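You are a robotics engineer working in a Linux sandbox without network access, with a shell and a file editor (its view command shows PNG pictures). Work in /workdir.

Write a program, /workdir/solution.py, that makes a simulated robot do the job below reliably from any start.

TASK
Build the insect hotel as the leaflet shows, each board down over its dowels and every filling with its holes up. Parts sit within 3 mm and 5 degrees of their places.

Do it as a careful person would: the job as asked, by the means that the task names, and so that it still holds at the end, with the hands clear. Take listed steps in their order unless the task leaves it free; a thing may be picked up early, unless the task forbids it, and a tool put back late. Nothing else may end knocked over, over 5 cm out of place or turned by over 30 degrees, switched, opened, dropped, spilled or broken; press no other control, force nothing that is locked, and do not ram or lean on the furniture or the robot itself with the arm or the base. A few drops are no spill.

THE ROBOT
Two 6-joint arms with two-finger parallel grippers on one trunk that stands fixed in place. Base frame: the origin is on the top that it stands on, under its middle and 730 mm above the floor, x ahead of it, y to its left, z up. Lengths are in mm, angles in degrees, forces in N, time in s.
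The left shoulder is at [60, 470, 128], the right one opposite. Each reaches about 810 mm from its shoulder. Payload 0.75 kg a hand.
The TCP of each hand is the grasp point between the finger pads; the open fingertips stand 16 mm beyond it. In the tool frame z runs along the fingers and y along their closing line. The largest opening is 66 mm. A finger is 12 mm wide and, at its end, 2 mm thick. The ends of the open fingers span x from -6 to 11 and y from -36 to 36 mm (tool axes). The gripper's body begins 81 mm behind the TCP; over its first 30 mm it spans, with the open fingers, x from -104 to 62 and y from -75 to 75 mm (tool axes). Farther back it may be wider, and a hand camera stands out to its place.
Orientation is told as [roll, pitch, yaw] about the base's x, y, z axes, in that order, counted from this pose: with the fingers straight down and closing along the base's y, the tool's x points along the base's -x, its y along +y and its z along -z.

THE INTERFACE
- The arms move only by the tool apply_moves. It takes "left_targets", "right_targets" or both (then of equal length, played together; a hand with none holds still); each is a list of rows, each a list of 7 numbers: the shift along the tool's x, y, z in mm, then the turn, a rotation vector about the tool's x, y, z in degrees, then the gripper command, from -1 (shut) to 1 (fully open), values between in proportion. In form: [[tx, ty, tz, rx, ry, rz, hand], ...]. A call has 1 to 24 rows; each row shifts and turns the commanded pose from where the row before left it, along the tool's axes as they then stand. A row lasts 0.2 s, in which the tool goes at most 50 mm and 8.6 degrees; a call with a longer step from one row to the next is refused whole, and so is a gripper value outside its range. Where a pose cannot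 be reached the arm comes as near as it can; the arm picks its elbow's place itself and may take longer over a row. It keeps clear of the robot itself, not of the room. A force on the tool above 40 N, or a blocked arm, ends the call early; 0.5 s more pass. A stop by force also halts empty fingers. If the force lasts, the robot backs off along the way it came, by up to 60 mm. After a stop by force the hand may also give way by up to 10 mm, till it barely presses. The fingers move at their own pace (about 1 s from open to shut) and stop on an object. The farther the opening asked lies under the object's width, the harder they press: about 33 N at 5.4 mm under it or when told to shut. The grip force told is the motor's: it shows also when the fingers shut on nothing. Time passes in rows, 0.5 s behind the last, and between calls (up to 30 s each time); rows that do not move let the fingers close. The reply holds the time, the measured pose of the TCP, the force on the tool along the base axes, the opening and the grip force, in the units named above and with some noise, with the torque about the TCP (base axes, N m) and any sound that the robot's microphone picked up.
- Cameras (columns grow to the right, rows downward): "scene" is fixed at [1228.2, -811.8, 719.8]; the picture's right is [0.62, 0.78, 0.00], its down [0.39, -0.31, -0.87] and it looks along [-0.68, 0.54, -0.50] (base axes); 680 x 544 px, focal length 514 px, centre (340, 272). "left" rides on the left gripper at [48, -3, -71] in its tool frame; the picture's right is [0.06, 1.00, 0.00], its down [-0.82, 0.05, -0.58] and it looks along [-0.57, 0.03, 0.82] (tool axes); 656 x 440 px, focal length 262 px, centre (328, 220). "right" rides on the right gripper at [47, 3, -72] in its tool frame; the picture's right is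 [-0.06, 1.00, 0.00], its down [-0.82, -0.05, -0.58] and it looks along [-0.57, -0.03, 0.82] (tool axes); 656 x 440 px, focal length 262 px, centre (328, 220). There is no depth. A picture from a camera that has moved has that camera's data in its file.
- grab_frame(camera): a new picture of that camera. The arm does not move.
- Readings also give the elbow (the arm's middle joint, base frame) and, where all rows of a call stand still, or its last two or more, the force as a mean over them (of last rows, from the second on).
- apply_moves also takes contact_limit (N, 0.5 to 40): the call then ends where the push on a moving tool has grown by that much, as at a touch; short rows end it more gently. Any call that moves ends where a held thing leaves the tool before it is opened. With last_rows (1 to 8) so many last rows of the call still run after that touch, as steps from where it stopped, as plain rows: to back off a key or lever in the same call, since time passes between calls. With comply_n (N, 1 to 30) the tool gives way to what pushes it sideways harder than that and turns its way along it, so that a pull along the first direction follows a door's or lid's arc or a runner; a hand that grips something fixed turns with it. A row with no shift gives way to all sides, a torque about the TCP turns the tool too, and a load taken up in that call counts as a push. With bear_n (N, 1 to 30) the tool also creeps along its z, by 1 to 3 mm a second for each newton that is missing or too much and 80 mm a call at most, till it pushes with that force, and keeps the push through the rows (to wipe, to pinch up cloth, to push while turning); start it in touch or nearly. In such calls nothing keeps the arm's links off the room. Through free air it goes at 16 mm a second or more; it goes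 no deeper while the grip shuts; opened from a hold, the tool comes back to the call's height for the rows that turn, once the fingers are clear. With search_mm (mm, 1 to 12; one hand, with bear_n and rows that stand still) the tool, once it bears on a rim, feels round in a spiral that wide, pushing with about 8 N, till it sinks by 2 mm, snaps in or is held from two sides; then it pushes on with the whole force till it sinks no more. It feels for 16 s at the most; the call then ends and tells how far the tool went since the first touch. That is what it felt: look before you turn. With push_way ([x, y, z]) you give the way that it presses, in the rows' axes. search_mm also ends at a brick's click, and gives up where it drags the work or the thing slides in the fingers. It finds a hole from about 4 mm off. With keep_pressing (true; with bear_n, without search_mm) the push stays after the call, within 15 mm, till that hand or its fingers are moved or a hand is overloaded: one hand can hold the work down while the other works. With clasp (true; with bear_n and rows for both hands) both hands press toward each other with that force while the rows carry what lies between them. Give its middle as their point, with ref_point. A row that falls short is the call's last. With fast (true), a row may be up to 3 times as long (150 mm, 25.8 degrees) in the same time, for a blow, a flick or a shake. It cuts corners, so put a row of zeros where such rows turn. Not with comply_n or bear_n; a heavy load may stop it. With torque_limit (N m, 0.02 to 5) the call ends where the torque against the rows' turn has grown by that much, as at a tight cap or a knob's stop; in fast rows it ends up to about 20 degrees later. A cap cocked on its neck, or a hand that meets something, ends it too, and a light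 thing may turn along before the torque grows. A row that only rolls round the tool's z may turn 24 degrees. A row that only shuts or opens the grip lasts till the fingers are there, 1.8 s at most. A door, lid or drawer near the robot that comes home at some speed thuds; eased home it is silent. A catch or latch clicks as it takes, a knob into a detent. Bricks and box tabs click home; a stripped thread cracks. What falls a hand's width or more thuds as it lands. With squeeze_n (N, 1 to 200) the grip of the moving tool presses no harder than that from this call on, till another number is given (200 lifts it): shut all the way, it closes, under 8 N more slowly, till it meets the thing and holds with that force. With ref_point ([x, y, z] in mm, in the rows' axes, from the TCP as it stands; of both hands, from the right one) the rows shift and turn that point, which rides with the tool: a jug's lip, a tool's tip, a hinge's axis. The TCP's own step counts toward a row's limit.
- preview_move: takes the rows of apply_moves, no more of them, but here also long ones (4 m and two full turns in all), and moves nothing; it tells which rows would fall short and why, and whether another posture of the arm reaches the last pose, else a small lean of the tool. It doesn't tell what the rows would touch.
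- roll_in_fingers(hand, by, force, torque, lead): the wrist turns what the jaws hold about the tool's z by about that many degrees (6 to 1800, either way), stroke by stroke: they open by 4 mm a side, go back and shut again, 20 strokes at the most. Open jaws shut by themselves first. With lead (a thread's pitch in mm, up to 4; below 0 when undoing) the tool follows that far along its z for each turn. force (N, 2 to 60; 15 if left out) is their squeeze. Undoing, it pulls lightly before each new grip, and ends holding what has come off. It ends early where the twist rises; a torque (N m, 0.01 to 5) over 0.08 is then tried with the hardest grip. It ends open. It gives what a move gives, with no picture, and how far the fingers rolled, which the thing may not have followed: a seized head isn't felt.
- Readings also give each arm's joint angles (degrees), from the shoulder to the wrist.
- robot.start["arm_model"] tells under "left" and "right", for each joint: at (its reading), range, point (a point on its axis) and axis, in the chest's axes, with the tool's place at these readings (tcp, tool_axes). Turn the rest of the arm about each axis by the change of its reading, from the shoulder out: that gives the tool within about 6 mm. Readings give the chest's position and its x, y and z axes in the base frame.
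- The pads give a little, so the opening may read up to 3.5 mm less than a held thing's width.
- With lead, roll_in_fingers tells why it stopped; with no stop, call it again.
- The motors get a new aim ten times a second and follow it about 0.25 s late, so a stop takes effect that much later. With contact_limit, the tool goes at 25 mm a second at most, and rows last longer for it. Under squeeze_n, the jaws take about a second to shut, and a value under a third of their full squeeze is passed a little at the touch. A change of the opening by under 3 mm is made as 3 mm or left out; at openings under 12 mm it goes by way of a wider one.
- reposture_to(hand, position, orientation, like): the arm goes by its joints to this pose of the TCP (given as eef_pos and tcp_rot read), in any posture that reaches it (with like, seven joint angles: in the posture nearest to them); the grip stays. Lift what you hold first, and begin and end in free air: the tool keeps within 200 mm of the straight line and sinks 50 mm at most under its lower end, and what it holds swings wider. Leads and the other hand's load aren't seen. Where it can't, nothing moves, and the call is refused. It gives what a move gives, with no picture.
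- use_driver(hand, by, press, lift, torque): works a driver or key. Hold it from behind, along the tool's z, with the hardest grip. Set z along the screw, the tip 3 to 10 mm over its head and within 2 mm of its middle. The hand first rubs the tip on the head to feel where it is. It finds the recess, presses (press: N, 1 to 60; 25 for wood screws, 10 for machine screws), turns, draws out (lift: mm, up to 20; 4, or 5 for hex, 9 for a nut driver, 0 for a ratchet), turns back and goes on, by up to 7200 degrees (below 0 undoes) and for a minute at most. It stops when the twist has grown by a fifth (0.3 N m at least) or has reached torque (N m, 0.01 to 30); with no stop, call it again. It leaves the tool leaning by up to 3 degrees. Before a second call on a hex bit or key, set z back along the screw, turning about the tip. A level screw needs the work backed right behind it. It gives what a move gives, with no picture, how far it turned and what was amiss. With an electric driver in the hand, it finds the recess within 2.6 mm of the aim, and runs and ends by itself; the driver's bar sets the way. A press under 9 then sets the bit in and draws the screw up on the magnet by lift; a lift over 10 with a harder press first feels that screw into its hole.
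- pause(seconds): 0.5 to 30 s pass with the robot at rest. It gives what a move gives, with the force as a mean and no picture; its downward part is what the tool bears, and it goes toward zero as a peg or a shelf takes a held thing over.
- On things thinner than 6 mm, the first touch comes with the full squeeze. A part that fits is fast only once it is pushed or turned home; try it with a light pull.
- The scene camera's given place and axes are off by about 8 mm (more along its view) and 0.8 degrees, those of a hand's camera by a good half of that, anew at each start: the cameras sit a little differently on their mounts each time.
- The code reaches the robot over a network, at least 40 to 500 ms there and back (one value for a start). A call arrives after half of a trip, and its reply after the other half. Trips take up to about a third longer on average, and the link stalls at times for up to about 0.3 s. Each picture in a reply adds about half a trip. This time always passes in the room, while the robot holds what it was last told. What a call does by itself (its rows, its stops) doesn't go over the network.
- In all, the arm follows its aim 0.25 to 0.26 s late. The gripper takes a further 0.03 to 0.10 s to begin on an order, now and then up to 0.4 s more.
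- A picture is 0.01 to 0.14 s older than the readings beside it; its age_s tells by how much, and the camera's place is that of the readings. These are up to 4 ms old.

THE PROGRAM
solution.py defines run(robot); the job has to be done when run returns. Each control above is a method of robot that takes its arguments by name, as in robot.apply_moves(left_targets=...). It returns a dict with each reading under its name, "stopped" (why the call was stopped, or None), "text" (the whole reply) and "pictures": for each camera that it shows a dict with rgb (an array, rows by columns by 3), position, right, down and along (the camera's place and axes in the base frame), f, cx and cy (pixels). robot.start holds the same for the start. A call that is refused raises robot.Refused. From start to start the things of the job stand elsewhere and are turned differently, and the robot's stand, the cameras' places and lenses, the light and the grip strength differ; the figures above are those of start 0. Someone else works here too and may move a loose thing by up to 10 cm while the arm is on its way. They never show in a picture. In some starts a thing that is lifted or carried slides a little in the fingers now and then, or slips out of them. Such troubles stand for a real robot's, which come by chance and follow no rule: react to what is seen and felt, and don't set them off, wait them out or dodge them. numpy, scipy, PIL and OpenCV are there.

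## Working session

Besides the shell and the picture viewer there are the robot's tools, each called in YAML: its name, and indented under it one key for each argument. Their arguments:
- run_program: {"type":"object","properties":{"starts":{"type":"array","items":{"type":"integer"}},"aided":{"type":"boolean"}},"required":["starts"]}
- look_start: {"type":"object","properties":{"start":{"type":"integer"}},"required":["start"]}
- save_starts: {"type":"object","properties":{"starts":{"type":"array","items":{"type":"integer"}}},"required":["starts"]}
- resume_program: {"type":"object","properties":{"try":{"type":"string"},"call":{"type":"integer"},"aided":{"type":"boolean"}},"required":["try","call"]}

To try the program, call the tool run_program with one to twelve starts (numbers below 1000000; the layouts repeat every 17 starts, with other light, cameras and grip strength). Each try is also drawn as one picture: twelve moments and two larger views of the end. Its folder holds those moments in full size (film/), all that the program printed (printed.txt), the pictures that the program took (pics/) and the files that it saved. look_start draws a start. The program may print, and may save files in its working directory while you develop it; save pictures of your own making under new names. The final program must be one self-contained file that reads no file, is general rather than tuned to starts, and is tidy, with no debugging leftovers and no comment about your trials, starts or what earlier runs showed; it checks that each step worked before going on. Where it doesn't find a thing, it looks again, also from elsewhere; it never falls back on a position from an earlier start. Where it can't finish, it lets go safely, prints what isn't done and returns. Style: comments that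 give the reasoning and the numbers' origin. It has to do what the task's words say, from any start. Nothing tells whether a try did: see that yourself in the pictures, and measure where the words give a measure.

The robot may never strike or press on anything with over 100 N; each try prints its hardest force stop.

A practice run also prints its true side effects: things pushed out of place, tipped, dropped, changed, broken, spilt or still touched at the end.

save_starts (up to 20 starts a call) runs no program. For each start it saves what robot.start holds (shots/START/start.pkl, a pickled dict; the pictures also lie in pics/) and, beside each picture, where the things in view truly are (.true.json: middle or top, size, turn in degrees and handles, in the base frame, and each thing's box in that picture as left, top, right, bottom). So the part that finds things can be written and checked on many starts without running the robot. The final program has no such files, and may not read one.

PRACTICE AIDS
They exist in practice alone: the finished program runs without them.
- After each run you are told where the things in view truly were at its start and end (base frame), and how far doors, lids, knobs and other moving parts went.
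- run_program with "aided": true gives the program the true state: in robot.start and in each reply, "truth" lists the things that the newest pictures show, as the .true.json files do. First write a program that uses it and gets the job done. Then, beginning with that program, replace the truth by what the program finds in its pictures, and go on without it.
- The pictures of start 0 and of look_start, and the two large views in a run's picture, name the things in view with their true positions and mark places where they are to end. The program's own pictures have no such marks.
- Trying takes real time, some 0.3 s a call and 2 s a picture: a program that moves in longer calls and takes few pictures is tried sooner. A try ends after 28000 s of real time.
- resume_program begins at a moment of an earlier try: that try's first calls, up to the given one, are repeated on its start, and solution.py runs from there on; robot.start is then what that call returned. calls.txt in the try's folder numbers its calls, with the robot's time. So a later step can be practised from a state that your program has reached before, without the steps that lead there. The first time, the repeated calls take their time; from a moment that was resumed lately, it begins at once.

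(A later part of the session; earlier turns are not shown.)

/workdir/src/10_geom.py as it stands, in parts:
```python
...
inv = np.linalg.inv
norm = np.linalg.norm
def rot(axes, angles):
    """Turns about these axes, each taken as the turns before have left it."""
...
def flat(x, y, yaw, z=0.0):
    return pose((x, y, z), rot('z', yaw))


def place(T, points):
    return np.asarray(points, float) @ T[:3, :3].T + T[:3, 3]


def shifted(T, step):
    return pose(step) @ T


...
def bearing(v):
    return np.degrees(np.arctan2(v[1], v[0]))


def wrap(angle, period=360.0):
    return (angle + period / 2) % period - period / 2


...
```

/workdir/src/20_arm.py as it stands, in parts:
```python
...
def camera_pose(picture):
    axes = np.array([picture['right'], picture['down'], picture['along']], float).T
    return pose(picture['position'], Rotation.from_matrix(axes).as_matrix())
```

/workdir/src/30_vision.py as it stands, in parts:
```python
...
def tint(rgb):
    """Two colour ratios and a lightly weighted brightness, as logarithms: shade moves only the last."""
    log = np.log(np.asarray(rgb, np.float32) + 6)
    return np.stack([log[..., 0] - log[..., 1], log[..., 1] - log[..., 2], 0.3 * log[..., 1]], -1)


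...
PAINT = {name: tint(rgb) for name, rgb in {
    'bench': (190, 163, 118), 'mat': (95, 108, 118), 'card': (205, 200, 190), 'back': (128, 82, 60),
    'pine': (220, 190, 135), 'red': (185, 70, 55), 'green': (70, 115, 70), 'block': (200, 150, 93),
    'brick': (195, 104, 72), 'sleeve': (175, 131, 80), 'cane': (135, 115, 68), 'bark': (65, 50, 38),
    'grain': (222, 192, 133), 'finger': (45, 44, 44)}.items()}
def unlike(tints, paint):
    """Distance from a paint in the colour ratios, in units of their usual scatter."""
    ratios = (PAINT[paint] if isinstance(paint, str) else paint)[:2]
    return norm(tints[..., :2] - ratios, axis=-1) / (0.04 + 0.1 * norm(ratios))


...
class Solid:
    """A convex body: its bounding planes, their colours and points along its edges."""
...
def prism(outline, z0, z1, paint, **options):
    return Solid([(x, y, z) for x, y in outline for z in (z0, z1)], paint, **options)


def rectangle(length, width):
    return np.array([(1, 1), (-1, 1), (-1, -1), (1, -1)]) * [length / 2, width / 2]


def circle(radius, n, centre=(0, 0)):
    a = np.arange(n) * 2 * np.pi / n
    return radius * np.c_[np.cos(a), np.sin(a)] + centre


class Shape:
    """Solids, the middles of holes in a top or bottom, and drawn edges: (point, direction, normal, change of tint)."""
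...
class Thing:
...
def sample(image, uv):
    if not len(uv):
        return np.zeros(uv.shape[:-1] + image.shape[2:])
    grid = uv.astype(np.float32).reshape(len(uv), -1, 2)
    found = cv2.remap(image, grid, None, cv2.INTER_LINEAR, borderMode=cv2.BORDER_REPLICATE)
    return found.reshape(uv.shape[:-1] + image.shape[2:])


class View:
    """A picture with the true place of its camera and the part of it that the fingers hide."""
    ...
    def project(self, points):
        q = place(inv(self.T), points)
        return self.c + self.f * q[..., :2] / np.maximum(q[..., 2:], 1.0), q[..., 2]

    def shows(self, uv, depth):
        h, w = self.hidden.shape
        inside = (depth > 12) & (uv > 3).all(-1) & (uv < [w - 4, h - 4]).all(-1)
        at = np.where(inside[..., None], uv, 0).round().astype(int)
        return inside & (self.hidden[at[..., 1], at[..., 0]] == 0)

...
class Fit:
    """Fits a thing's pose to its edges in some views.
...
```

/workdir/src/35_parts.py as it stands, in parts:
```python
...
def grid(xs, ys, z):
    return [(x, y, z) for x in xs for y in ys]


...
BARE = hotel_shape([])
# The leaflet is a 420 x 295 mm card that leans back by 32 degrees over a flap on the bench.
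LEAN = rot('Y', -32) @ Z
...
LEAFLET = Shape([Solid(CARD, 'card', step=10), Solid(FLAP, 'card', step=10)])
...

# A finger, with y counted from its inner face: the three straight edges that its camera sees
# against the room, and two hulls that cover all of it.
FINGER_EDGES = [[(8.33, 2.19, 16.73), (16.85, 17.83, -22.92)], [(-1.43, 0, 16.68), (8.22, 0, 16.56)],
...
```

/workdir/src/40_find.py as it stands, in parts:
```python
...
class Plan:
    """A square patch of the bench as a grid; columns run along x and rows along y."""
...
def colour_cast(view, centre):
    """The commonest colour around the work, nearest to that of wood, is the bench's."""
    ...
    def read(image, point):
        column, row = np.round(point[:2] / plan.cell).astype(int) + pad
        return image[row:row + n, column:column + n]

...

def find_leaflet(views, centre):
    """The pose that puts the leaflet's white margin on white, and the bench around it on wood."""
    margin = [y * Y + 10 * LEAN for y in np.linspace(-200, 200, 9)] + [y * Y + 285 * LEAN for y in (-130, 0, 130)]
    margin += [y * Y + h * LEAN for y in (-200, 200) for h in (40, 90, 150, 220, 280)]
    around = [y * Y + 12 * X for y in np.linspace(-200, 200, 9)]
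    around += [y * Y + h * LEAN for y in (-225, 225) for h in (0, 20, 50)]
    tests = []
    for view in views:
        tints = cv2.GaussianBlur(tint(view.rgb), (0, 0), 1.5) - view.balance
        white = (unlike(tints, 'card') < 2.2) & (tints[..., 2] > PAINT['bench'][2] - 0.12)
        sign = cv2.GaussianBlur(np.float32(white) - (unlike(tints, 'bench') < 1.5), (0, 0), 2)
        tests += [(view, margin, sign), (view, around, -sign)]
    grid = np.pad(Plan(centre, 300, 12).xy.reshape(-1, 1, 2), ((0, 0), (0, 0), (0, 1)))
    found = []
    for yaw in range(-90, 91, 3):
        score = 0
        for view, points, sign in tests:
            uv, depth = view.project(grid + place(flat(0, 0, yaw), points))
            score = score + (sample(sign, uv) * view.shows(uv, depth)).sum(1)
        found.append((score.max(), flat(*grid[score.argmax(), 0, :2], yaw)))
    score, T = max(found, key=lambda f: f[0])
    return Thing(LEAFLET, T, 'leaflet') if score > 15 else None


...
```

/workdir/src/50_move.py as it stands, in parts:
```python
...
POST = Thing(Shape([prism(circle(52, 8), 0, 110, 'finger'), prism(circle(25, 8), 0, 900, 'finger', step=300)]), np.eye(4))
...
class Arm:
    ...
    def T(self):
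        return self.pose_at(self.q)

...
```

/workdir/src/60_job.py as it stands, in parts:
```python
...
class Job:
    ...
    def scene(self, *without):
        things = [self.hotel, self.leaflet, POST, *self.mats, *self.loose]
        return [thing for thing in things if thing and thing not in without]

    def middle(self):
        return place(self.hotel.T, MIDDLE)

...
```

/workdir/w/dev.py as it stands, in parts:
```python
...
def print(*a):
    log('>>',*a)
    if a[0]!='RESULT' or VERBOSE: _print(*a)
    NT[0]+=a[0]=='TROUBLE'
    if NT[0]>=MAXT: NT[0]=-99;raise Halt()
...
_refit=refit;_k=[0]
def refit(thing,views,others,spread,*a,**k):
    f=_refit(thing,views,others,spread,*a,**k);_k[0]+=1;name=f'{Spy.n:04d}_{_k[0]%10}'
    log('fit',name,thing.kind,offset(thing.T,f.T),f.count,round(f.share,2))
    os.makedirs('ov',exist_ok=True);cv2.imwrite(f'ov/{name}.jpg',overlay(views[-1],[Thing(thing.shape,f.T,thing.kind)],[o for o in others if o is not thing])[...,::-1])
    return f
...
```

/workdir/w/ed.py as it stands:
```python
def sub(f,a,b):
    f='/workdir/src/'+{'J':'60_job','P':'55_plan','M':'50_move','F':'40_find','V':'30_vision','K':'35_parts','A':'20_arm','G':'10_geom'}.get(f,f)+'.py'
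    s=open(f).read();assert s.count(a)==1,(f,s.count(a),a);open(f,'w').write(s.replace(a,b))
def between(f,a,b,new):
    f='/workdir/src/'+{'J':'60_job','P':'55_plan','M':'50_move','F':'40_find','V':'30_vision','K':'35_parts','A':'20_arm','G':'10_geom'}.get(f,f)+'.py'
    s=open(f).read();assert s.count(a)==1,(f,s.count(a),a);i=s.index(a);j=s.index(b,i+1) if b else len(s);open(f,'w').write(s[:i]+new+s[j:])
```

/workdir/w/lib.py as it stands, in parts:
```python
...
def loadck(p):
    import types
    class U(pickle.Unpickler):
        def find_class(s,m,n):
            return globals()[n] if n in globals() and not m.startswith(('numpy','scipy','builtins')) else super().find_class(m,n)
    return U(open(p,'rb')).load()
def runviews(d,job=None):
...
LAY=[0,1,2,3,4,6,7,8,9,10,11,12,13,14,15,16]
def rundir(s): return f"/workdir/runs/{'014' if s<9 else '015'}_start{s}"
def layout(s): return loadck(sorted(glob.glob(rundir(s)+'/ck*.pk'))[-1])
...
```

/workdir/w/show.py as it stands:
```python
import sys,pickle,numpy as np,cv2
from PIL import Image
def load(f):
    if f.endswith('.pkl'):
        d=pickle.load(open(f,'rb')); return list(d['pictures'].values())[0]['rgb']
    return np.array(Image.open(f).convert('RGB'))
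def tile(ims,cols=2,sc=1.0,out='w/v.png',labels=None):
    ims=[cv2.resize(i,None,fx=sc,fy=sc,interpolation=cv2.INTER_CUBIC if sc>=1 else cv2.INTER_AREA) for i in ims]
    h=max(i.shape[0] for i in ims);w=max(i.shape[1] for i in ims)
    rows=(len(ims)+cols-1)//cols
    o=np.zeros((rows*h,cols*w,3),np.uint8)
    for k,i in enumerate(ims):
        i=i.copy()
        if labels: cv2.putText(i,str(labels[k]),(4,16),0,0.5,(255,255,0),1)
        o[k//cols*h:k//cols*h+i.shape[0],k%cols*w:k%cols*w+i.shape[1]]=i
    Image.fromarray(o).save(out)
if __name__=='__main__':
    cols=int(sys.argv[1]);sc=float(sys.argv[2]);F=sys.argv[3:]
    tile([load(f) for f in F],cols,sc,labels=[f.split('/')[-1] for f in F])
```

View /workdir/w/v.png

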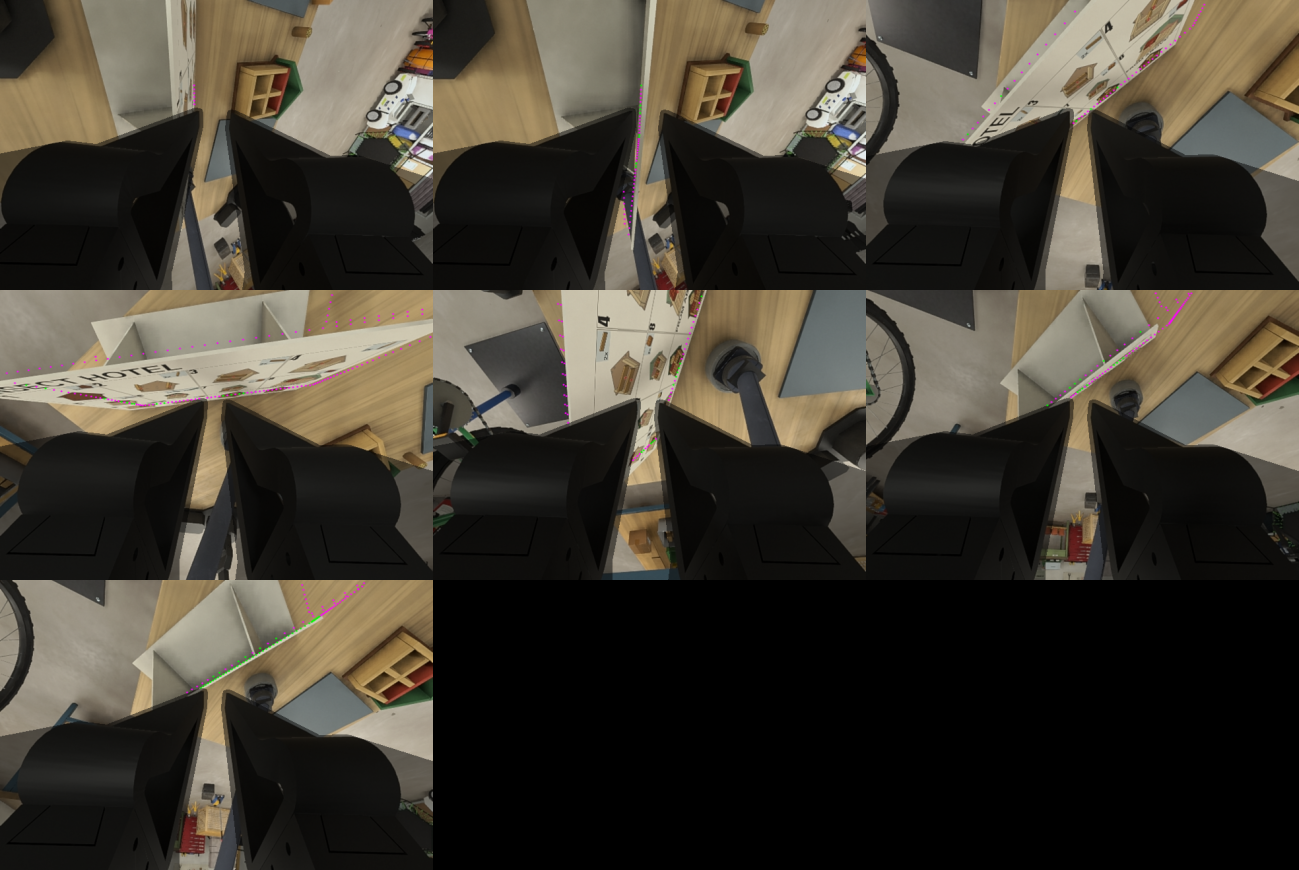

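```bash
cd /workdir; cat > /tmp/a.py <<'E'
exec(open('/workdir/w/lib.py').read())
j0=loadck('runs/026_start2/ck0431.pk');V=runviews('runs/026_start2',j0)
def wire(v,t):
    im=np.clip(v.rgb,0,255).astype('u1').copy()
    uv,d=v.project(place(t.T,t.shape.edges[:,0]))
    for u in uv[d>10]: cv2.circle(im,tuple(np.clip(u*16,-1e6,1e6).round().astype(int)),14,(255,0,255),-1,cv2.LINE_AA,4)
    return im
ims=[]
for n in V:
    if n<34:
        uv,d=V[n].project(place(j0.leaflet.T,LEAFLET.edges[:,0]))
        if V[n].shows(uv,d).sum()>60: ims.append(wire(V[n],j0.leaflet));print(n)
f=sorted(glob.glob('runs/026_start2/pics/*scene.png'))[-1];j=json.load(open(f[:-3]+'json'));print(j)
pic=dict(rgb=np.array(Image.open(f).convert('RGB')),f=j['f'],cx=340,cy=272,position=j['position'],right=j['right'],down=j['down'],along=j['along'])
ims=ims[:5]+[wire(View(pic,camera_pose(pic)),j0.leaflet)[:440,24:]]
ims+=[0*ims[0]]*(-len(ims)%2)
cv2.imwrite('w/v.png',np.vstack([np.hstack(ims[i:i+2]) for i in range(0,len(ims),2)])[...,::-1])
E
python3 /tmp/a.py
```

```text
3
7
11
13
16
18
21
23
25
27
29
31
33
{'position': [1116.0, 182.2, 767.3], 'right': [-0.307, 0.9517, 0.0], 'down': [0.6567, 0.2119, -0.7238], 'along': [-0.6888, -0.2222, -0.69], 'f': 579.4, 'cx': 340.0, 'cy': 272.0, 'age_s': 0.043}
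```

View /workdir/w/v.png

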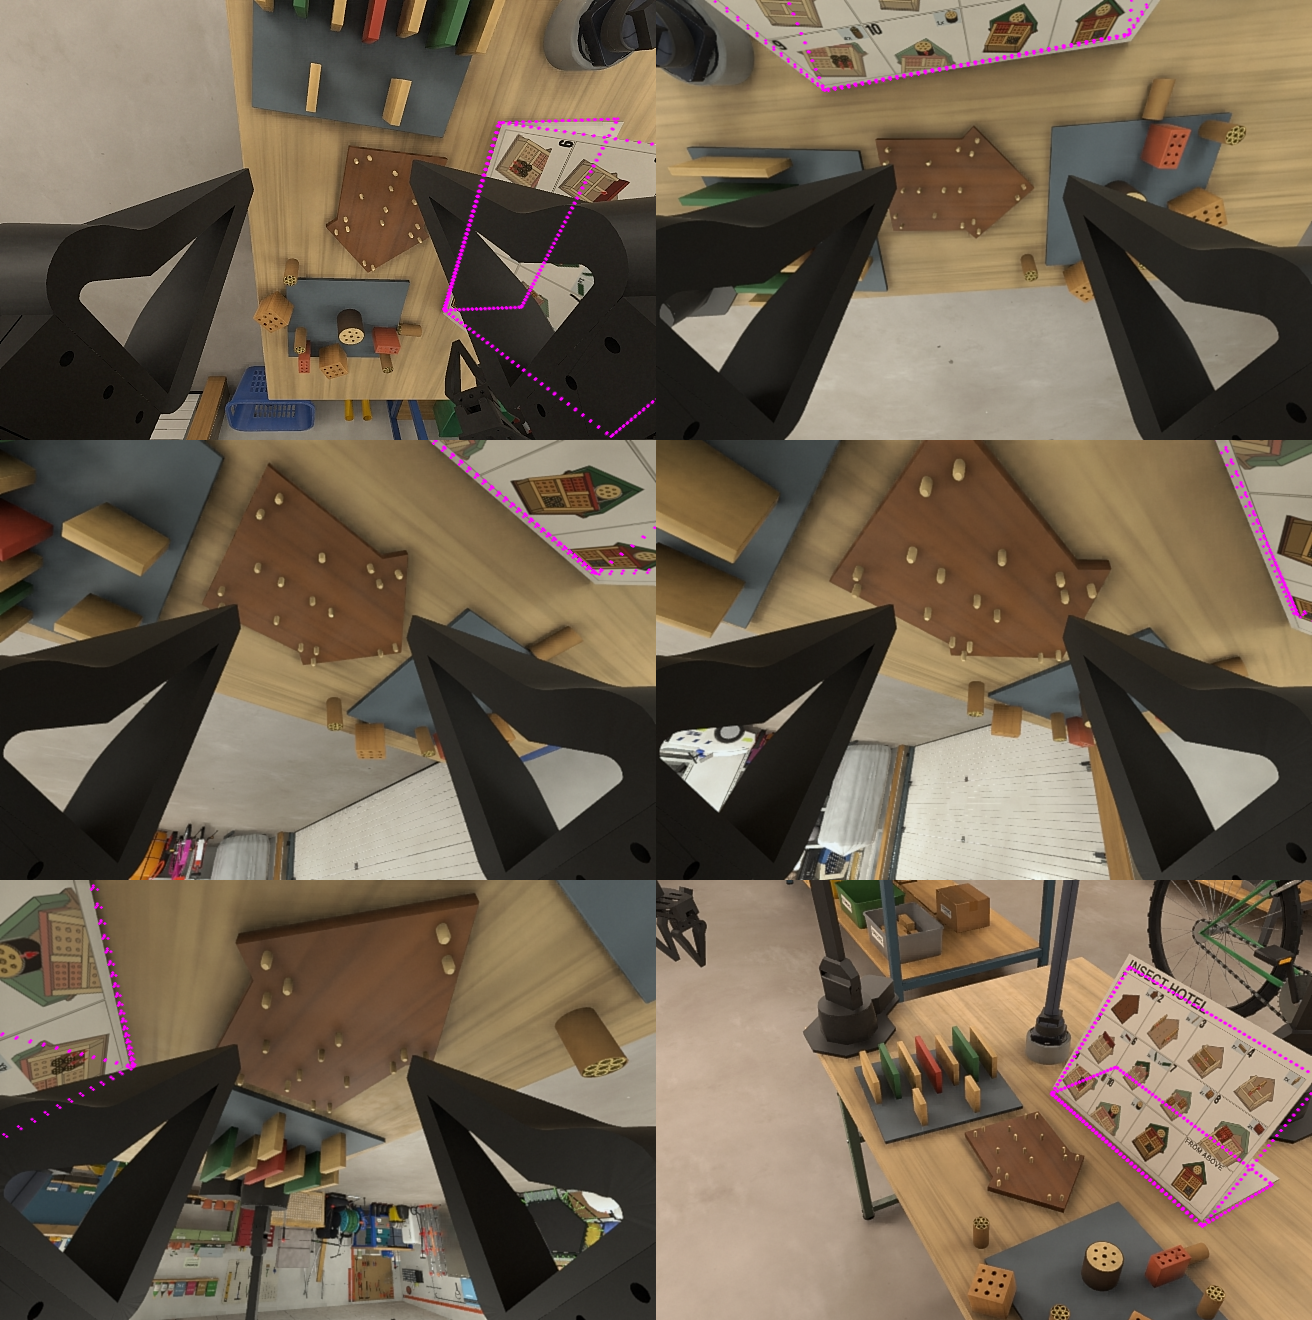

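```bash
cd /workdir; cat > /tmp/a.py <<'E'
exec(open('/workdir/w/lib.py').read())
V=runviews('runs/026_start2')
ims=[np.clip(255*(V[n].rgb/255)**.8,0,255).astype('u1') for n in (463,465,467,469,471,437)]
cv2.imwrite('w/v.png',np.vstack([np.hstack(ims[i:i+2]) for i in range(0,len(ims),2)])[...,::-1])
E
python3 /tmp/a.py
```

```text
(no output)
```

View /workdir/w/v.png

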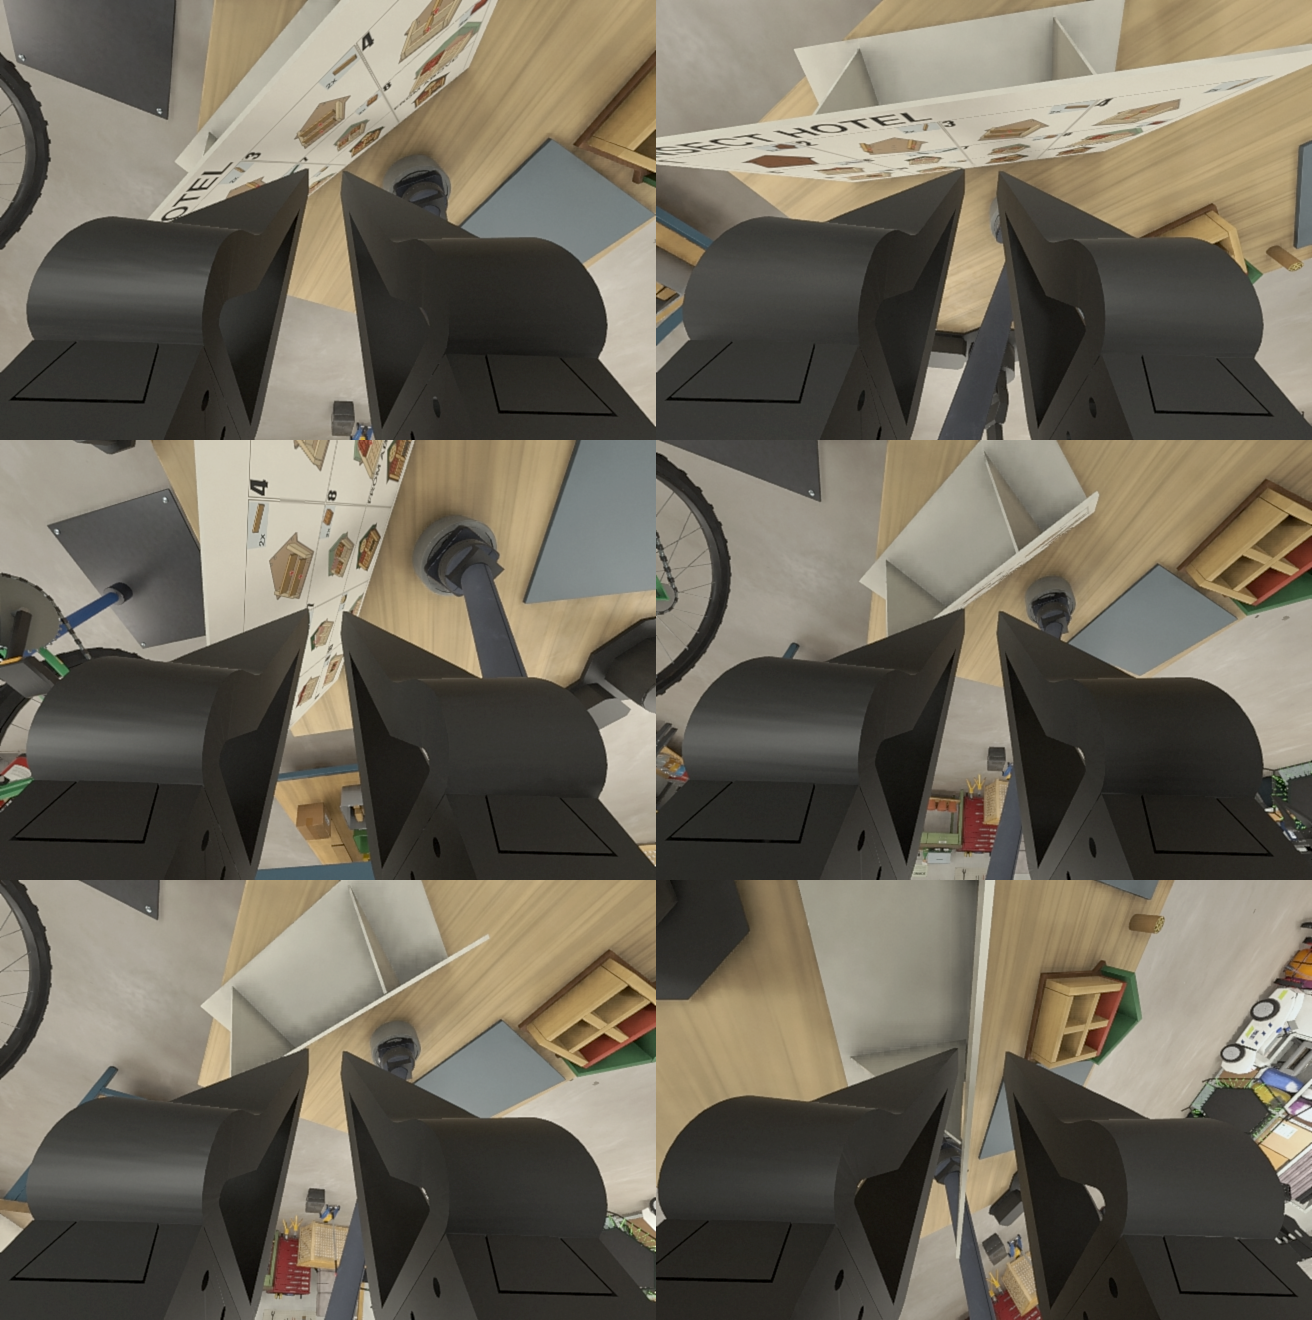

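```bash
cd /workdir; cat > /tmp/a.py <<'E'
exec(open('/workdir/w/lib.py').read())
V=runviews('runs/026_start2');j0=loadck('runs/026_start2/ck0431.pk');j1=loadck('runs/026_start2/ck0471.pk')
pts=dict(A={463:(176,162),465:(139,47),469:(204,141),471:(201,126)},C={463:(209,132),465:(204,48),469:(230,121),471:(232,107)},D={465:(399,18),469:(329,10),471:(348,5)},
E={469:(441,52),471:(488,56)},F={463:(470,68),465:(480,148)},G={467:(296,285),465:(166,181)},H={469:(362,112),471:(385,111)})
P={}
for k,o in pts.items():
    def res(p): return np.concatenate([V[n].project(p)[0]-u for n,u in o.items()])
    r=least_squares(res,np.array([-100,100,0.]));P[k]=r.x;print(k,r.x,r.fun.round(1))
def ground(n,u,z=0):
    v=V[n];d=v.T[:3,:3]@np.r_[(np.array(u)-v.c)/v.f,1];return v.T[:3,3]+d*(z-v.T[2,3])/d[2]
for k in 'ACDFG': print(k,[ground(n,u)[:2].round() for n,u in pts[k].items()])
F,G=ground(463,pts['F'][463]),ground(467,pts['G'][467]);T=flat(*((F+G)/2)[:2],bearing(F-G)-90);print(T[:2,3],bearing(F-G)-90,norm(F-G))
for k in P: print(k,place(inv(T),P[k]))
for k in 'ACD': print(k,place(inv(T),ground(471,pts[k][471])))
print(j0.bench)
E
python3 /tmp/a.py
```

```text
A [-356.49  183.49    5.4 ] [-0.7 -1.3  0.6  1.7 -1.1  0.1 -0.6 -0.1]
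C [-272.93  202.37   11.18] [-0.  -0.2  0.1  0.3 -0.6 -0.3  0.1  0.2]
D [-38.27 285.55   0.23] [-0.   0.3 -1.5  0.1  1.3 -0.2]
E [ 48.74 286.76 264.37] [ 0.2  0.6 -0.1 -0.6]
F [ 30.28 190.09 182.83] [-2.  -6.8 -3.1  8.2]
G [-245.86  106.93  195.95] [-3.  -5.9 -2.1  4.5]
H [-19.28 230.91 202.63] [ 0.1  0.3 -0.1 -0.3]
A [array([-361.,  180.]), array([-360.,  184.]), array([-358.,  181.]), array([-359.,  181.])]
C [array([-279.,  201.]), array([-277.,  201.]), array([-279.,  197.]), array([-279.,  199.])]
D [array([-38., 286.]), array([-36., 285.]), array([-40., 286.])]
F [array([104., 140.]), array([152., 157.])]
G [array([-474.,    3.]), array([-351.,  -12.])]
[-185.41   71.42] -76.6462525761446 594.0671034567774
A [-148.55 -140.57    5.4 ]
C [-147.63  -54.91   11.18]
D [-174.36  192.62    0.23]
E [-155.44  277.55  264.37]
F [-65.65 237.26 182.83]
G [-48.51 -50.62 195.95]
H [-116.81  198.47  202.63]
A [-146.38 -143.97    0.  ]
C [-145.22  -61.5     0.  ]
D [-175.01  190.88    0.  ]
[[  80.84 -621.54]
 [-546.16  -46.79]
 [ 826.3   191.7 ]
 [ 199.3   766.44]]
```

```bash
cd /workdir; cat > /tmp/a.py <<'E'
exec(open('/workdir/w/lib.py').read())
def model(lean,H,flap,W=210):
    L=rot('Y',-lean)@Z;N=rot('Y',-lean)@X
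    card=[y*Y+h*L+t*N+2*Z for y in (-W,W) for h in (0,H) for t in (0,-3)]
    fl=[(x,y,z) for x in (-2,-flap) for y in (-W,W) for z in (0,2)]
    gus=[Solid([p+(y+t)*Y for p in (np.array([-6,0,2.]),np.array([9-flap,0,2.]),0.78*H*L-3*N) for t in (-1.2,1.2)],'card',step=10) for y in (-126,126)]
    return Shape([Solid(card,'card',step=10),Solid(fl,'card',step=10)]+gus)
D=[]
for s in (0,2,4,7,9,12,13):
    job=layout(s);V=runviews(rundir(s),job);D.append((job,list(V.values())))
for lean,H,flap in [(32,295,184),(30,300,190),(30,290,190),(30,310,190),(28,300,170),(28,300,190),(30,300,175),(32,310,190),(26,295,165)]:
    sh=model(lean,H,flap);out=[]
    for job,views in D:
        f=Fit(Thing(sh,job.leaflet.T),views,[job.hotel,POST],(10,10,1,.3,.3,3),(12,8,5,3));out.append((len(f.found),f.count))
    print(lean,H,flap,out,sum(o[0] for o in out)/sum(o[1] for o in out))
E
python3 /tmp/a.py
```

```text
32 295 184 [(86, 590), (100, 696), (63, 800), (60, 325), (67, 452), (71, 521), (95, 803)] 0.12944829233341296
30 300 190 [(73, 604), (148, 904), (82, 827), (68, 302), (65, 467), (82, 521), (86, 564)] 0.14418715683934114
30 290 190 [(72, 583), (168, 913), (87, 777), (66, 324), (67, 477), (56, 491), (89, 931)] 0.13456405693950177
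30 310 190 [(73, 602), (96, 600), (99, 815), (50, 302), (69, 461), (61, 477), (61, 539)] 0.13408851422550053
28 300 170 [(86, 663), (222, 874), (79, 817), (61, 394), (56, 452), (49, 448), (69, 913)] 0.1363736022802017
28 300 190 [(93, 662), (212, 878), (58, 808), (62, 445), (56, 494), (55, 455), (72, 916)] 0.13052812365822242
30 300 175 [(80, 602), (131, 903), (82, 819), (65, 301), (66, 438), (73, 530), (80, 793)] 0.13155494756041952
32 310 190 [(86, 590), (111, 909), (62, 798), (71, 304), (61, 450), (69, 534), (86, 661)] 0.12859161563824775
26 295 165 [(68, 659), (198, 874), (69, 820), (35, 796), (58, 453), (37, 354), (73, 1025)] 0.10801043967074885
```

```bash
cd /workdir; python3 - <<'E'
exec(open('w/ed.py').read())
between('K',"# The leaflet is a 420 x 295","\n# A finger, with y","""# The leaflet is a 420 x 300 mm card that leans back by 30 degrees over a flap on the bench.
LEAN = rot('Y', -30) @ Z
CARD = [y * Y + h * LEAN + t * (rot('Y', -30) @ X) for y in (-210, 210) for h in (0, 300) for t in (0, -3)]
FOOTPRINT = rectangle(190, 420) - [95, 0]
LEAFLET = Shape([Solid(CARD + grid([-180], (-126, 126), 0), 'card', step=10), prism(FOOTPRINT, 0, 2, 'card', step=10)])
""")
between('F',"def find_leaflet","\n\ndef refit",'''def find_leaflet(views, guess, span, swing):
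    """The pose, so near to a guess, that puts the leaflet's margins on white and the bench around it on wood."""
    across, up, deep = np.linspace(-202, 202, 9), np.linspace(40, 290, 5), (-60, -120, -180)
    margin = [y * Y + 7 * LEAN for y in across] + [y * Y + 290 * LEAN for y in across[2::2]]
    margin += [y * Y + h * LEAN for y in (-202, 202) for h in up] + grid(deep, (-202, 202), 0) + grid([-183], across[1:-1], 0)
    around = grid((9, -198), across, 0) + grid((-5, *deep), (-219, 219), 0)
    tests = []
    for view in views:
        tints = cv2.GaussianBlur(tint(view.rgb), (0, 0), 1) - view.balance
        white = np.float32((unlike(tints, 'card') < 2.2) & (tints[..., 2] > PAINT['bench'][2] - 0.15))
        wood = np.float32(unlike(tints, 'bench') < 1.5)
        # The card may hide the bench around it, so wood counts there, but white does not.
        tests += [(view, margin, cv2.GaussianBlur(white - wood, (0, 0), 1.5)), (view, around, 2 * cv2.GaussianBlur(wood, (0, 0), 1.5))]
    T = guess
    for span, cell, swing, step in ((span, 10, swing, 2.5), (12, 2, 3, 1)):
        spots, found = np.pad(Plan(T[:2, 3], span, cell).xy.reshape(-1, 1, 2), ((0, 0), (0, 0), (0, 1))), []
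        for yaw in bearing(T[:, 0]) + np.arange(-swing, swing + 0.1, step):
            # Where the pictures tell nothing, the guess holds.
            score = -(norm(spots[:, 0] - guess[:3, 3], axis=1) + 3 * abs(wrap(yaw - bearing(guess[:, 0])))) * 4 / spans
            for view, points, sign in tests:
                uv, depth = view.project(spots + place(flat(0, 0, yaw), points))
                score = score + (sample(sign, uv) * view.shows(uv, depth)).sum(1)
            found.append((score.max(), flat(*spots[score.argmax(), 0, :2], yaw)))
        score, T = max(found, key=lambda f: f[0])
    return T, score
'''.replace('for span, cell, swing, step in ((span, 10, swing, 2.5), (12, 2, 3, 1)):','for reach, cell, angle, step in ((span, 10, swing, 2.5), (12, 2, 3, 1)):').replace('Plan(T[:2, 3], span, cell)','Plan(T[:2, 3], reach, cell)').replace('np.arange(-swing, swing + 0.1, step)','np.arange(-angle, angle + 0.1, step)').replace('/ spans','/ span'))
E
cat > /tmp/a.py <<'E'
exec(open('/workdir/w/lib.py').read())
V=runviews('runs/026_start2');j0=loadck('runs/026_start2/ck0431.pk');j1=loadck('runs/026_start2/ck0471.pk')
def sh(T,s): return T[:2,3].round().tolist(),round(bearing(T[:,0]),1),round(s,1)
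for g,NS in ((j0.leaflet.T,[[435],[437],[435,437]]),(flat(-89,53,-70.7),[[463],[465],[467],[469],[471],[463,465],[467,471],[463,465,467,469,471]])):
  for ns in NS:
    t=time.time();print(ns,[sh(*find_leaflet([V[n] for n in ns],shifted(g,np.r_[d,0]),130,20)) for d in ((0,0),(60,50),(-60,40))],round(time.time()-t,1))
for s in LAY:
    job=layout(s);V=runviews(rundir(s),job);vs=list(V.values())
    f=sorted(glob.glob(rundir(s)+'/pics/*scene.png'))[-1];j=json.load(open(f[:-3]+'json'));pic=dict(j,rgb=np.array(Image.open(f).convert('RGB')))
    room=View(pic,camera_pose(pic));room.balance=colour_cast(room,job.middle());t=time.time()
    T,sc=find_leaflet(vs[:2]+[room],flat(*job.middle()[:2]-[170,0],0),300,90);t=time.time()-t
    print(s,sh(job.leaflet.T,0),sh(T,sc),sh(*find_leaflet(vs[:14],T,40,5)),round(t,1))
E
python3 /tmp/a.py
```

```text
[435] [([146.0, 72.0], np.float64(-42.7), np.float64(31.5)), ([284.0, 226.0], np.float64(-41.7), np.float64(27.3)), ([176.0, 100.0], np.float64(-38.2), np.float64(28.3))] 0.2
[437] [([162.0, 82.0], np.float64(-41.2), np.float64(30.2)), ([268.0, 206.0], np.float64(-40.2), np.float64(23.0)), ([266.0, 204.0], np.float64(-40.2), np.float64(23.0))] 0.2
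[435, 437] [([152.0, 72.0], np.float64(-41.2), np.float64(63.8)), ([320.0, 266.0], np.float64(-41.2), np.float64(49.1)), ([176.0, 100.0], np.float64(-38.2), np.float64(52.9))] 0.4
[463] [([-177.0, 45.0], np.float64(-70.7), np.float64(33.7)), ([-71.0, 83.0], np.float64(-70.7), np.float64(31.5)), ([-173.0, 51.0], np.float64(-71.7), np.float64(34.8))] 0.2
[465] [([-99.0, 73.0], np.float64(-70.7), np.float64(55.3)), ([-99.0, 73.0], np.float64(-70.7), np.float64(53.7)), ([-99.0, 73.0], np.float64(-70.7), np.float64(54.3))] 0.2
[467] [([-195.0, 55.0], np.float64(-76.7), np.float64(29.4)), ([15.0, 113.0], np.float64(-70.7), np.float64(21.2)), ([-195.0, 55.0], np.float64(-76.7), np.float64(30.9))] 0.2
[469] [([-95.0, 75.0], np.float64(-70.7), np.float64(45.3)), ([-95.0, 75.0], np.float64(-70.7), np.float64(43.8)), ([-95.0, 75.0], np.float64(-70.7), np.float64(44.2))] 0.2
[471] [([-103.0, 71.0], np.float64(-70.7), np.float64(46.0)), ([-103.0, 71.0], np.float64(-70.7), np.float64(44.2)), ([-103.0, 71.0], np.float64(-70.7), np.float64(45.1))] 0.2
[463, 465] [([-99.0, 73.0], np.float64(-70.7), np.float64(87.3)), ([-99.0, 73.0], np.float64(-70.7), np.float64(85.6)), ([-99.0, 73.0], np.float64(-70.7), np.float64(86.3))] 0.4
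[467, 471] [([-103.0, 71.0], np.float64(-70.7), np.float64(66.2)), ([-103.0, 71.0], np.float64(-70.7), np.float64(64.5)), ([-103.0, 71.0], np.float64(-70.7), np.float64(65.4))] 0.4
[463, 465, 467, 469, 471] [([-99.0, 73.0], np.float64(-70.7), np.float64(197.9)), ([-99.0, 73.0], np.float64(-70.7), np.float64(196.3)), ([-99.0, 73.0], np.float64(-70.7), np.float64(196.9))] 1.0
0 ([309.0, 12.0], np.float64(9.4), 0) ([309.0, 12.0], np.float64(9.0), np.float64(91.0)) ([311.0, 6.0], np.float64(9.0), np.float64(138.9)) 3.1
1 ([267.0, 60.0], np.float64(-2.3), 0) ([268.0, 63.0], np.float64(-2.5), np.float64(106.7)) ([268.0, 59.0], np.float64(-3.5), np.float64(98.2)) 3.0
2 ([264.0, 200.0], np.float64(-41.8), 0) ([262.0, 200.0], np.float64(-41.5), np.float64(103.3)) ([264.0, 200.0], np.float64(-41.5), np.float64(334.3)) 3.0
3 ([289.0, -30.0], np.float64(-6.3), 0) ([286.0, -30.0], np.float64(-7.5), np.float64(102.6)) ([290.0, -28.0], np.float64(-6.5), np.float64(129.4)) 3.0
4 ([229.0, 175.0], np.float64(-45.2), 0) ([225.0, 175.0], np.float64(-44.0), np.float64(100.2)) ([227.0, 171.0], np.float64(-45.5), np.float64(174.1)) 3.0
6 ([345.0, 24.0], np.float64(-4.8), 0) ([347.0, 25.0], np.float64(-5.0), np.float64(103.1)) ([345.0, 27.0], np.float64(-4.0), np.float64(140.2)) 3.1
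7 ([246.0, 230.0], np.float64(-57.9), 0) ([394.0, 92.0], np.float64(44.0), np.float64(82.9)) ([408.0, 80.0], np.float64(45.5), np.float64(335.8)) 3.1
8 ([344.0, 227.0], np.float64(-45.5), 0) ([345.0, 229.0], np.float64(-45.0), np.float64(81.3)) ([343.0, 227.0], np.float64(-45.0), np.float64(317.8)) 3.2
9 ([309.0, 111.0], np.float64(4.9), 0) ([428.0, -96.0], np.float64(-89.0), np.float64(89.4)) ([444.0, -98.0], np.float64(-88.0), np.float64(318.7)) 3.1
10 ([375.0, -91.0], np.float64(-7.4), 0) ([347.0, -84.0], np.float64(-6.5), np.float64(104.4)) ([375.0, -92.0], np.float64(-7.5), np.float64(155.2)) 3.0
11 ([215.0, 199.0], np.float64(-54.2), 0) ([412.0, 98.0], np.float64(46.5), np.float64(94.6)) ([414.0, 96.0], np.float64(46.5), np.float64(308.1)) 3.1
12 ([347.0, 33.0], np.float64(-6.7), 0) ([348.0, 35.0], np.float64(-7.5), np.float64(120.8)) ([348.0, 37.0], np.float64(-6.5), np.float64(158.7)) 3.2
13 ([239.0, 173.0], np.float64(-37.1), 0) ([240.0, 172.0], np.float64(-37.5), np.float64(112.0)) ([238.0, 172.0], np.float64(-37.5), np.float64(322.2)) 3.3
14 ([323.0, 27.0], np.float64(-10.4), 0) ([319.0, 30.0], np.float64(-10.0), np.float64(96.3)) ([323.0, 22.0], np.float64(-10.0), np.float64(135.8)) 3.3
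15 ([282.0, 11.0], np.float64(-8.5), 0) ([283.0, 30.0], np.float64(-7.5), np.float64(99.5)) ([283.0, 10.0], np.float64(-8.5), np.float64(98.4)) 3.4
16 ([303.0, 41.0], np.float64(0.8), 0) ([319.0, 36.0], np.float64(0.0), np.float64(89.6)) ([283.0, 36.0], np.float64(0.5), np.float64(138.6)) 3.4
```

```bash
cd /workdir; python3 - <<'E'
exec(open('w/ed.py').read())
between('F',"def find_leaflet","\n\ndef refit",'''def find_leaflet(views, guess, span, swing):
    """The pose, so near to a guess, at which the leaflet's outline has white inside and wood outside; and its score."""
    rims = [(Y, -X, -190, 0), (Y, -X, 0, 0)]
    rims = []
    for way, depth in ((LEAN, 300), (-X, 190)):
        rims += [(y * Y + h * way, way * np.sign(1 - 2 * bool(h))) for y in np.linspace(-190, 190, 8) for h in (0, depth)]
        rims += [(y * Y + h * way, -np.sign(y) * Y) for y in (-210, 210) for h in np.arange(20, depth, 45)]
    points, inward = np.swapaxes(rims, 0, 1)
    maps = []
    for view in views:
        tints = cv2.GaussianBlur(tint(view.rgb), (0, 0), 1) - view.balance
        white = (unlike(tints, 'card') < 2.2) & (tints[..., 2] > PAINT['bench'][2] - 0.15)
        maps.append([cv2.GaussianBlur(np.float32(mask), (0, 0), 1.2) for mask in (white, unlike(tints, 'bench') < 1.5)])
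    T = guess
    for reach, cell, angle, step, gap in ((span, 10, swing, 2.5, 9), (12, 2, 3, 1, 5)):
        spots, found = np.pad(Plan(T[:2, 3], reach, cell).xy.reshape(-1, 1, 2), ((0, 0), (0, 0), (0, 1))), []
        for yaw in bearing(T[:, 0]) + np.arange(-angle, angle + 0.1, step):
            # Where the pictures tell nothing, the guess holds.
            score = -(norm(spots[:, 0] - guess[:3, 3], axis=1) + 3 * abs(wrap(yaw - bearing(guess[:, 0])))) * 5 / span
            for view, (white, wood) in zip(views, maps):
                (inner, depth), (outer, _) = (view.project(spots + place(flat(0, 0, yaw), points + k * inward)) for k in (gap, -gap))
                votes = sample(white, inner) * sample(wood, outer) - 0.5 * sample(wood, inner)
                score = score + (votes * view.shows(inner, depth)).sum(1)
            found.append((score.max(), flat(*spots[score.argmax(), 0, :2], yaw)))
        score, T = max(found, key=lambda f: f[0])
    return T, score
'''.replace("    rims = [(Y, -X, -190, 0), (Y, -X, 0, 0)]\n",""))
E
sed -i 's/return T\[:2,3\].round().tolist(),round(bearing(T\[:,0\]),1),round(s,1)/return "(%d %d %.0f|%.0f)"%(*T[:2,3],bearing(T[:,0]),s)/' /tmp/a.py; python3 /tmp/a.py
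```

```text
[435] ['(265 202 -42|7)', '(313 262 -40|5)', '(241 180 -40|4)'] 0.3
[437] ['(261 202 -40|4)', '(311 258 -41|3)', '(259 200 -40|1)'] 0.3
[435, 437] ['(265 202 -42|11)', '(311 260 -40|9)', '(243 180 -40|8)'] 0.5
[463] ['(-97 73 -71|8)', '(-97 73 -71|6)', '(-97 73 -71|7)'] 0.3
[465] ['(-95 75 -71|11)', '(-95 75 -71|9)', '(-95 75 -71|10)'] 0.3
[467] ['(-185 61 -73|1)', '(-33 95 -71|3)', '(-185 61 -73|3)'] 0.3
[469] ['(-97 73 -71|14)', '(-97 73 -71|12)', '(-97 73 -71|13)'] 0.3
[471] ['(-97 73 -71|10)', '(-97 73 -71|8)', '(-97 73 -71|8)'] 0.3
[463, 465] ['(-95 75 -71|20)', '(-95 75 -71|18)', '(-95 75 -71|18)'] 0.5
[467, 471] ['(-97 73 -71|13)', '(-97 73 -71|11)', '(-97 73 -71|12)'] 0.6
[463, 465, 467, 469, 471] ['(-97 73 -71|48)', '(-97 73 -71|46)', '(-97 73 -71|47)'] 1.4
0 (308 12 9|0) (266 10 9|10) (302 28 11|28) 4.3
1 (266 60 -2|0) (267 63 -2|30) (265 57 -2|39) 4.2
2 (264 200 -42|0) (256 206 -41|16) (264 202 -42|113) 4.3
3 (288 -30 -6|0) (278 -25 -5|9) (288 -31 -6|45) 4.4
4 (229 175 -45|0) (221 176 -44|15) (229 176 -45|61) 4.3
6 (344 24 -5|0) (346 24 -5|23) (344 22 -5|61) 4.5
7 (245 230 -58|0) (245 228 -57|11) (245 232 -58|62) 4.6
8 (343 227 -45|0) (339 256 -46|4) (341 226 -46|87) 4.6
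9 (308 110 5|0) (310 112 9|7) (320 112 8|46) 4.3
10 (374 -91 -7|0) (346 -87 -7|15) (374 -89 -6|48) 4.2
11 (215 198 -54|0) (203 208 -51|7) (215 202 -54|39) 4.2
12 (347 33 -7|0) (348 33 -7|37) (346 33 -6|58) 4.2
13 (239 173 -37|0) (240 172 -38|34) (238 174 -38|108) 4.1
14 (323 26 -10|0) (314 31 -10|21) (322 27 -11|39) 4.1
15 (281 11 -9|0) (284 27 -8|19) (282 11 -8|40) 4.1
16 (302 40 1|0) (320 36 0|12) (280 40 2|54) 4.1
```

```bash
cd /workdir; python3 - <<'E'
exec(open('w/ed.py').read())
sub('F',"((span, 10, swing, 2.5, 9), (12, 2, 3, 1, 5))","((span, 12, swing, 3, 15), (15, 3, 3, 1, 6 + span / 50))")
E
python3 /tmp/a.py
```

```text
[435] ['(262 201 -41|8)', '(298 242 -40|7)', '(226 160 -41|5)'] 0.2
[437] ['(262 198 -45|4)', '(307 245 -42|4)', '(250 184 -40|1)'] 0.2
[435, 437] ['(265 201 -41|11)', '(304 242 -42|11)', '(229 163 -40|8)'] 0.3
[463] ['(-93 73 -71|11)', '(-96 72 -71|9)', '(-174 47 -71|7)'] 0.2
[465] ['(-96 73 -71|18)', '(-93 75 -71|17)', '(-93 74 -71|17)'] 0.2
[467] ['(-186 58 -75|5)', '(-33 96 -71|5)', '(-174 92 -64|3)'] 0.2
[469] ['(-93 73 -69|19)', '(-96 72 -70|16)', '(-96 74 -70|17)'] 0.2
[471] ['(-90 73 -70|14)', '(-90 72 -70|12)', '(-93 71 -70|12)'] 0.2
[463, 465] ['(-96 73 -71|30)', '(-93 75 -71|27)', '(-93 74 -71|29)'] 0.3
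[467, 471] ['(-90 73 -70|19)', '(-93 72 -70|18)', '(-96 71 -70|17)'] 0.3
[463, 465, 467, 469, 471] ['(-96 73 -71|65)', '(-93 72 -70|66)', '(-93 74 -71|65)'] 0.8
0 (308 12 9|0) (273 9 9|25) (308 14 9|48) 2.4
1 (266 60 -2|0) (271 63 -2|40) (264 59 -2|39) 2.4
2 (264 200 -42|0) (263 202 -41|38) (265 201 -42|127) 2.3
3 (288 -30 -6|0) (290 -21 -7|26) (289 -31 -7|51) 2.4
4 (229 175 -45|0) (225 175 -44|33) (230 177 -45|68) 2.4
6 (344 24 -5|0) (348 30 -4|37) (344 20 -5|62) 2.4
7 (245 230 -58|0) (240 238 -58|30) (245 231 -58|73) 2.4
8 (343 227 -45|0) (349 257 -45|19) (342 226 -46|103) 2.4
9 (308 110 5|0) (314 119 8|23) (322 112 8|51) 2.4
10 (374 -91 -7|0) (345 -83 -7|32) (374 -87 -7|53) 2.3
11 (215 198 -54|0) (202 204 -52|21) (216 203 -54|49) 2.3
12 (347 33 -7|0) (350 33 -7|48) (349 35 -7|60) 2.3
13 (239 173 -37|0) (245 174 -37|43) (238 170 -37|124) 2.3
14 (323 26 -10|0) (321 28 -10|37) (323 27 -10|49) 2.4
15 (281 11 -9|0) (283 19 -8|31) (282 9 -8|44) 2.3
16 (302 40 1|0) (284 42 1|17) (280 38 1|63) 2.4
```

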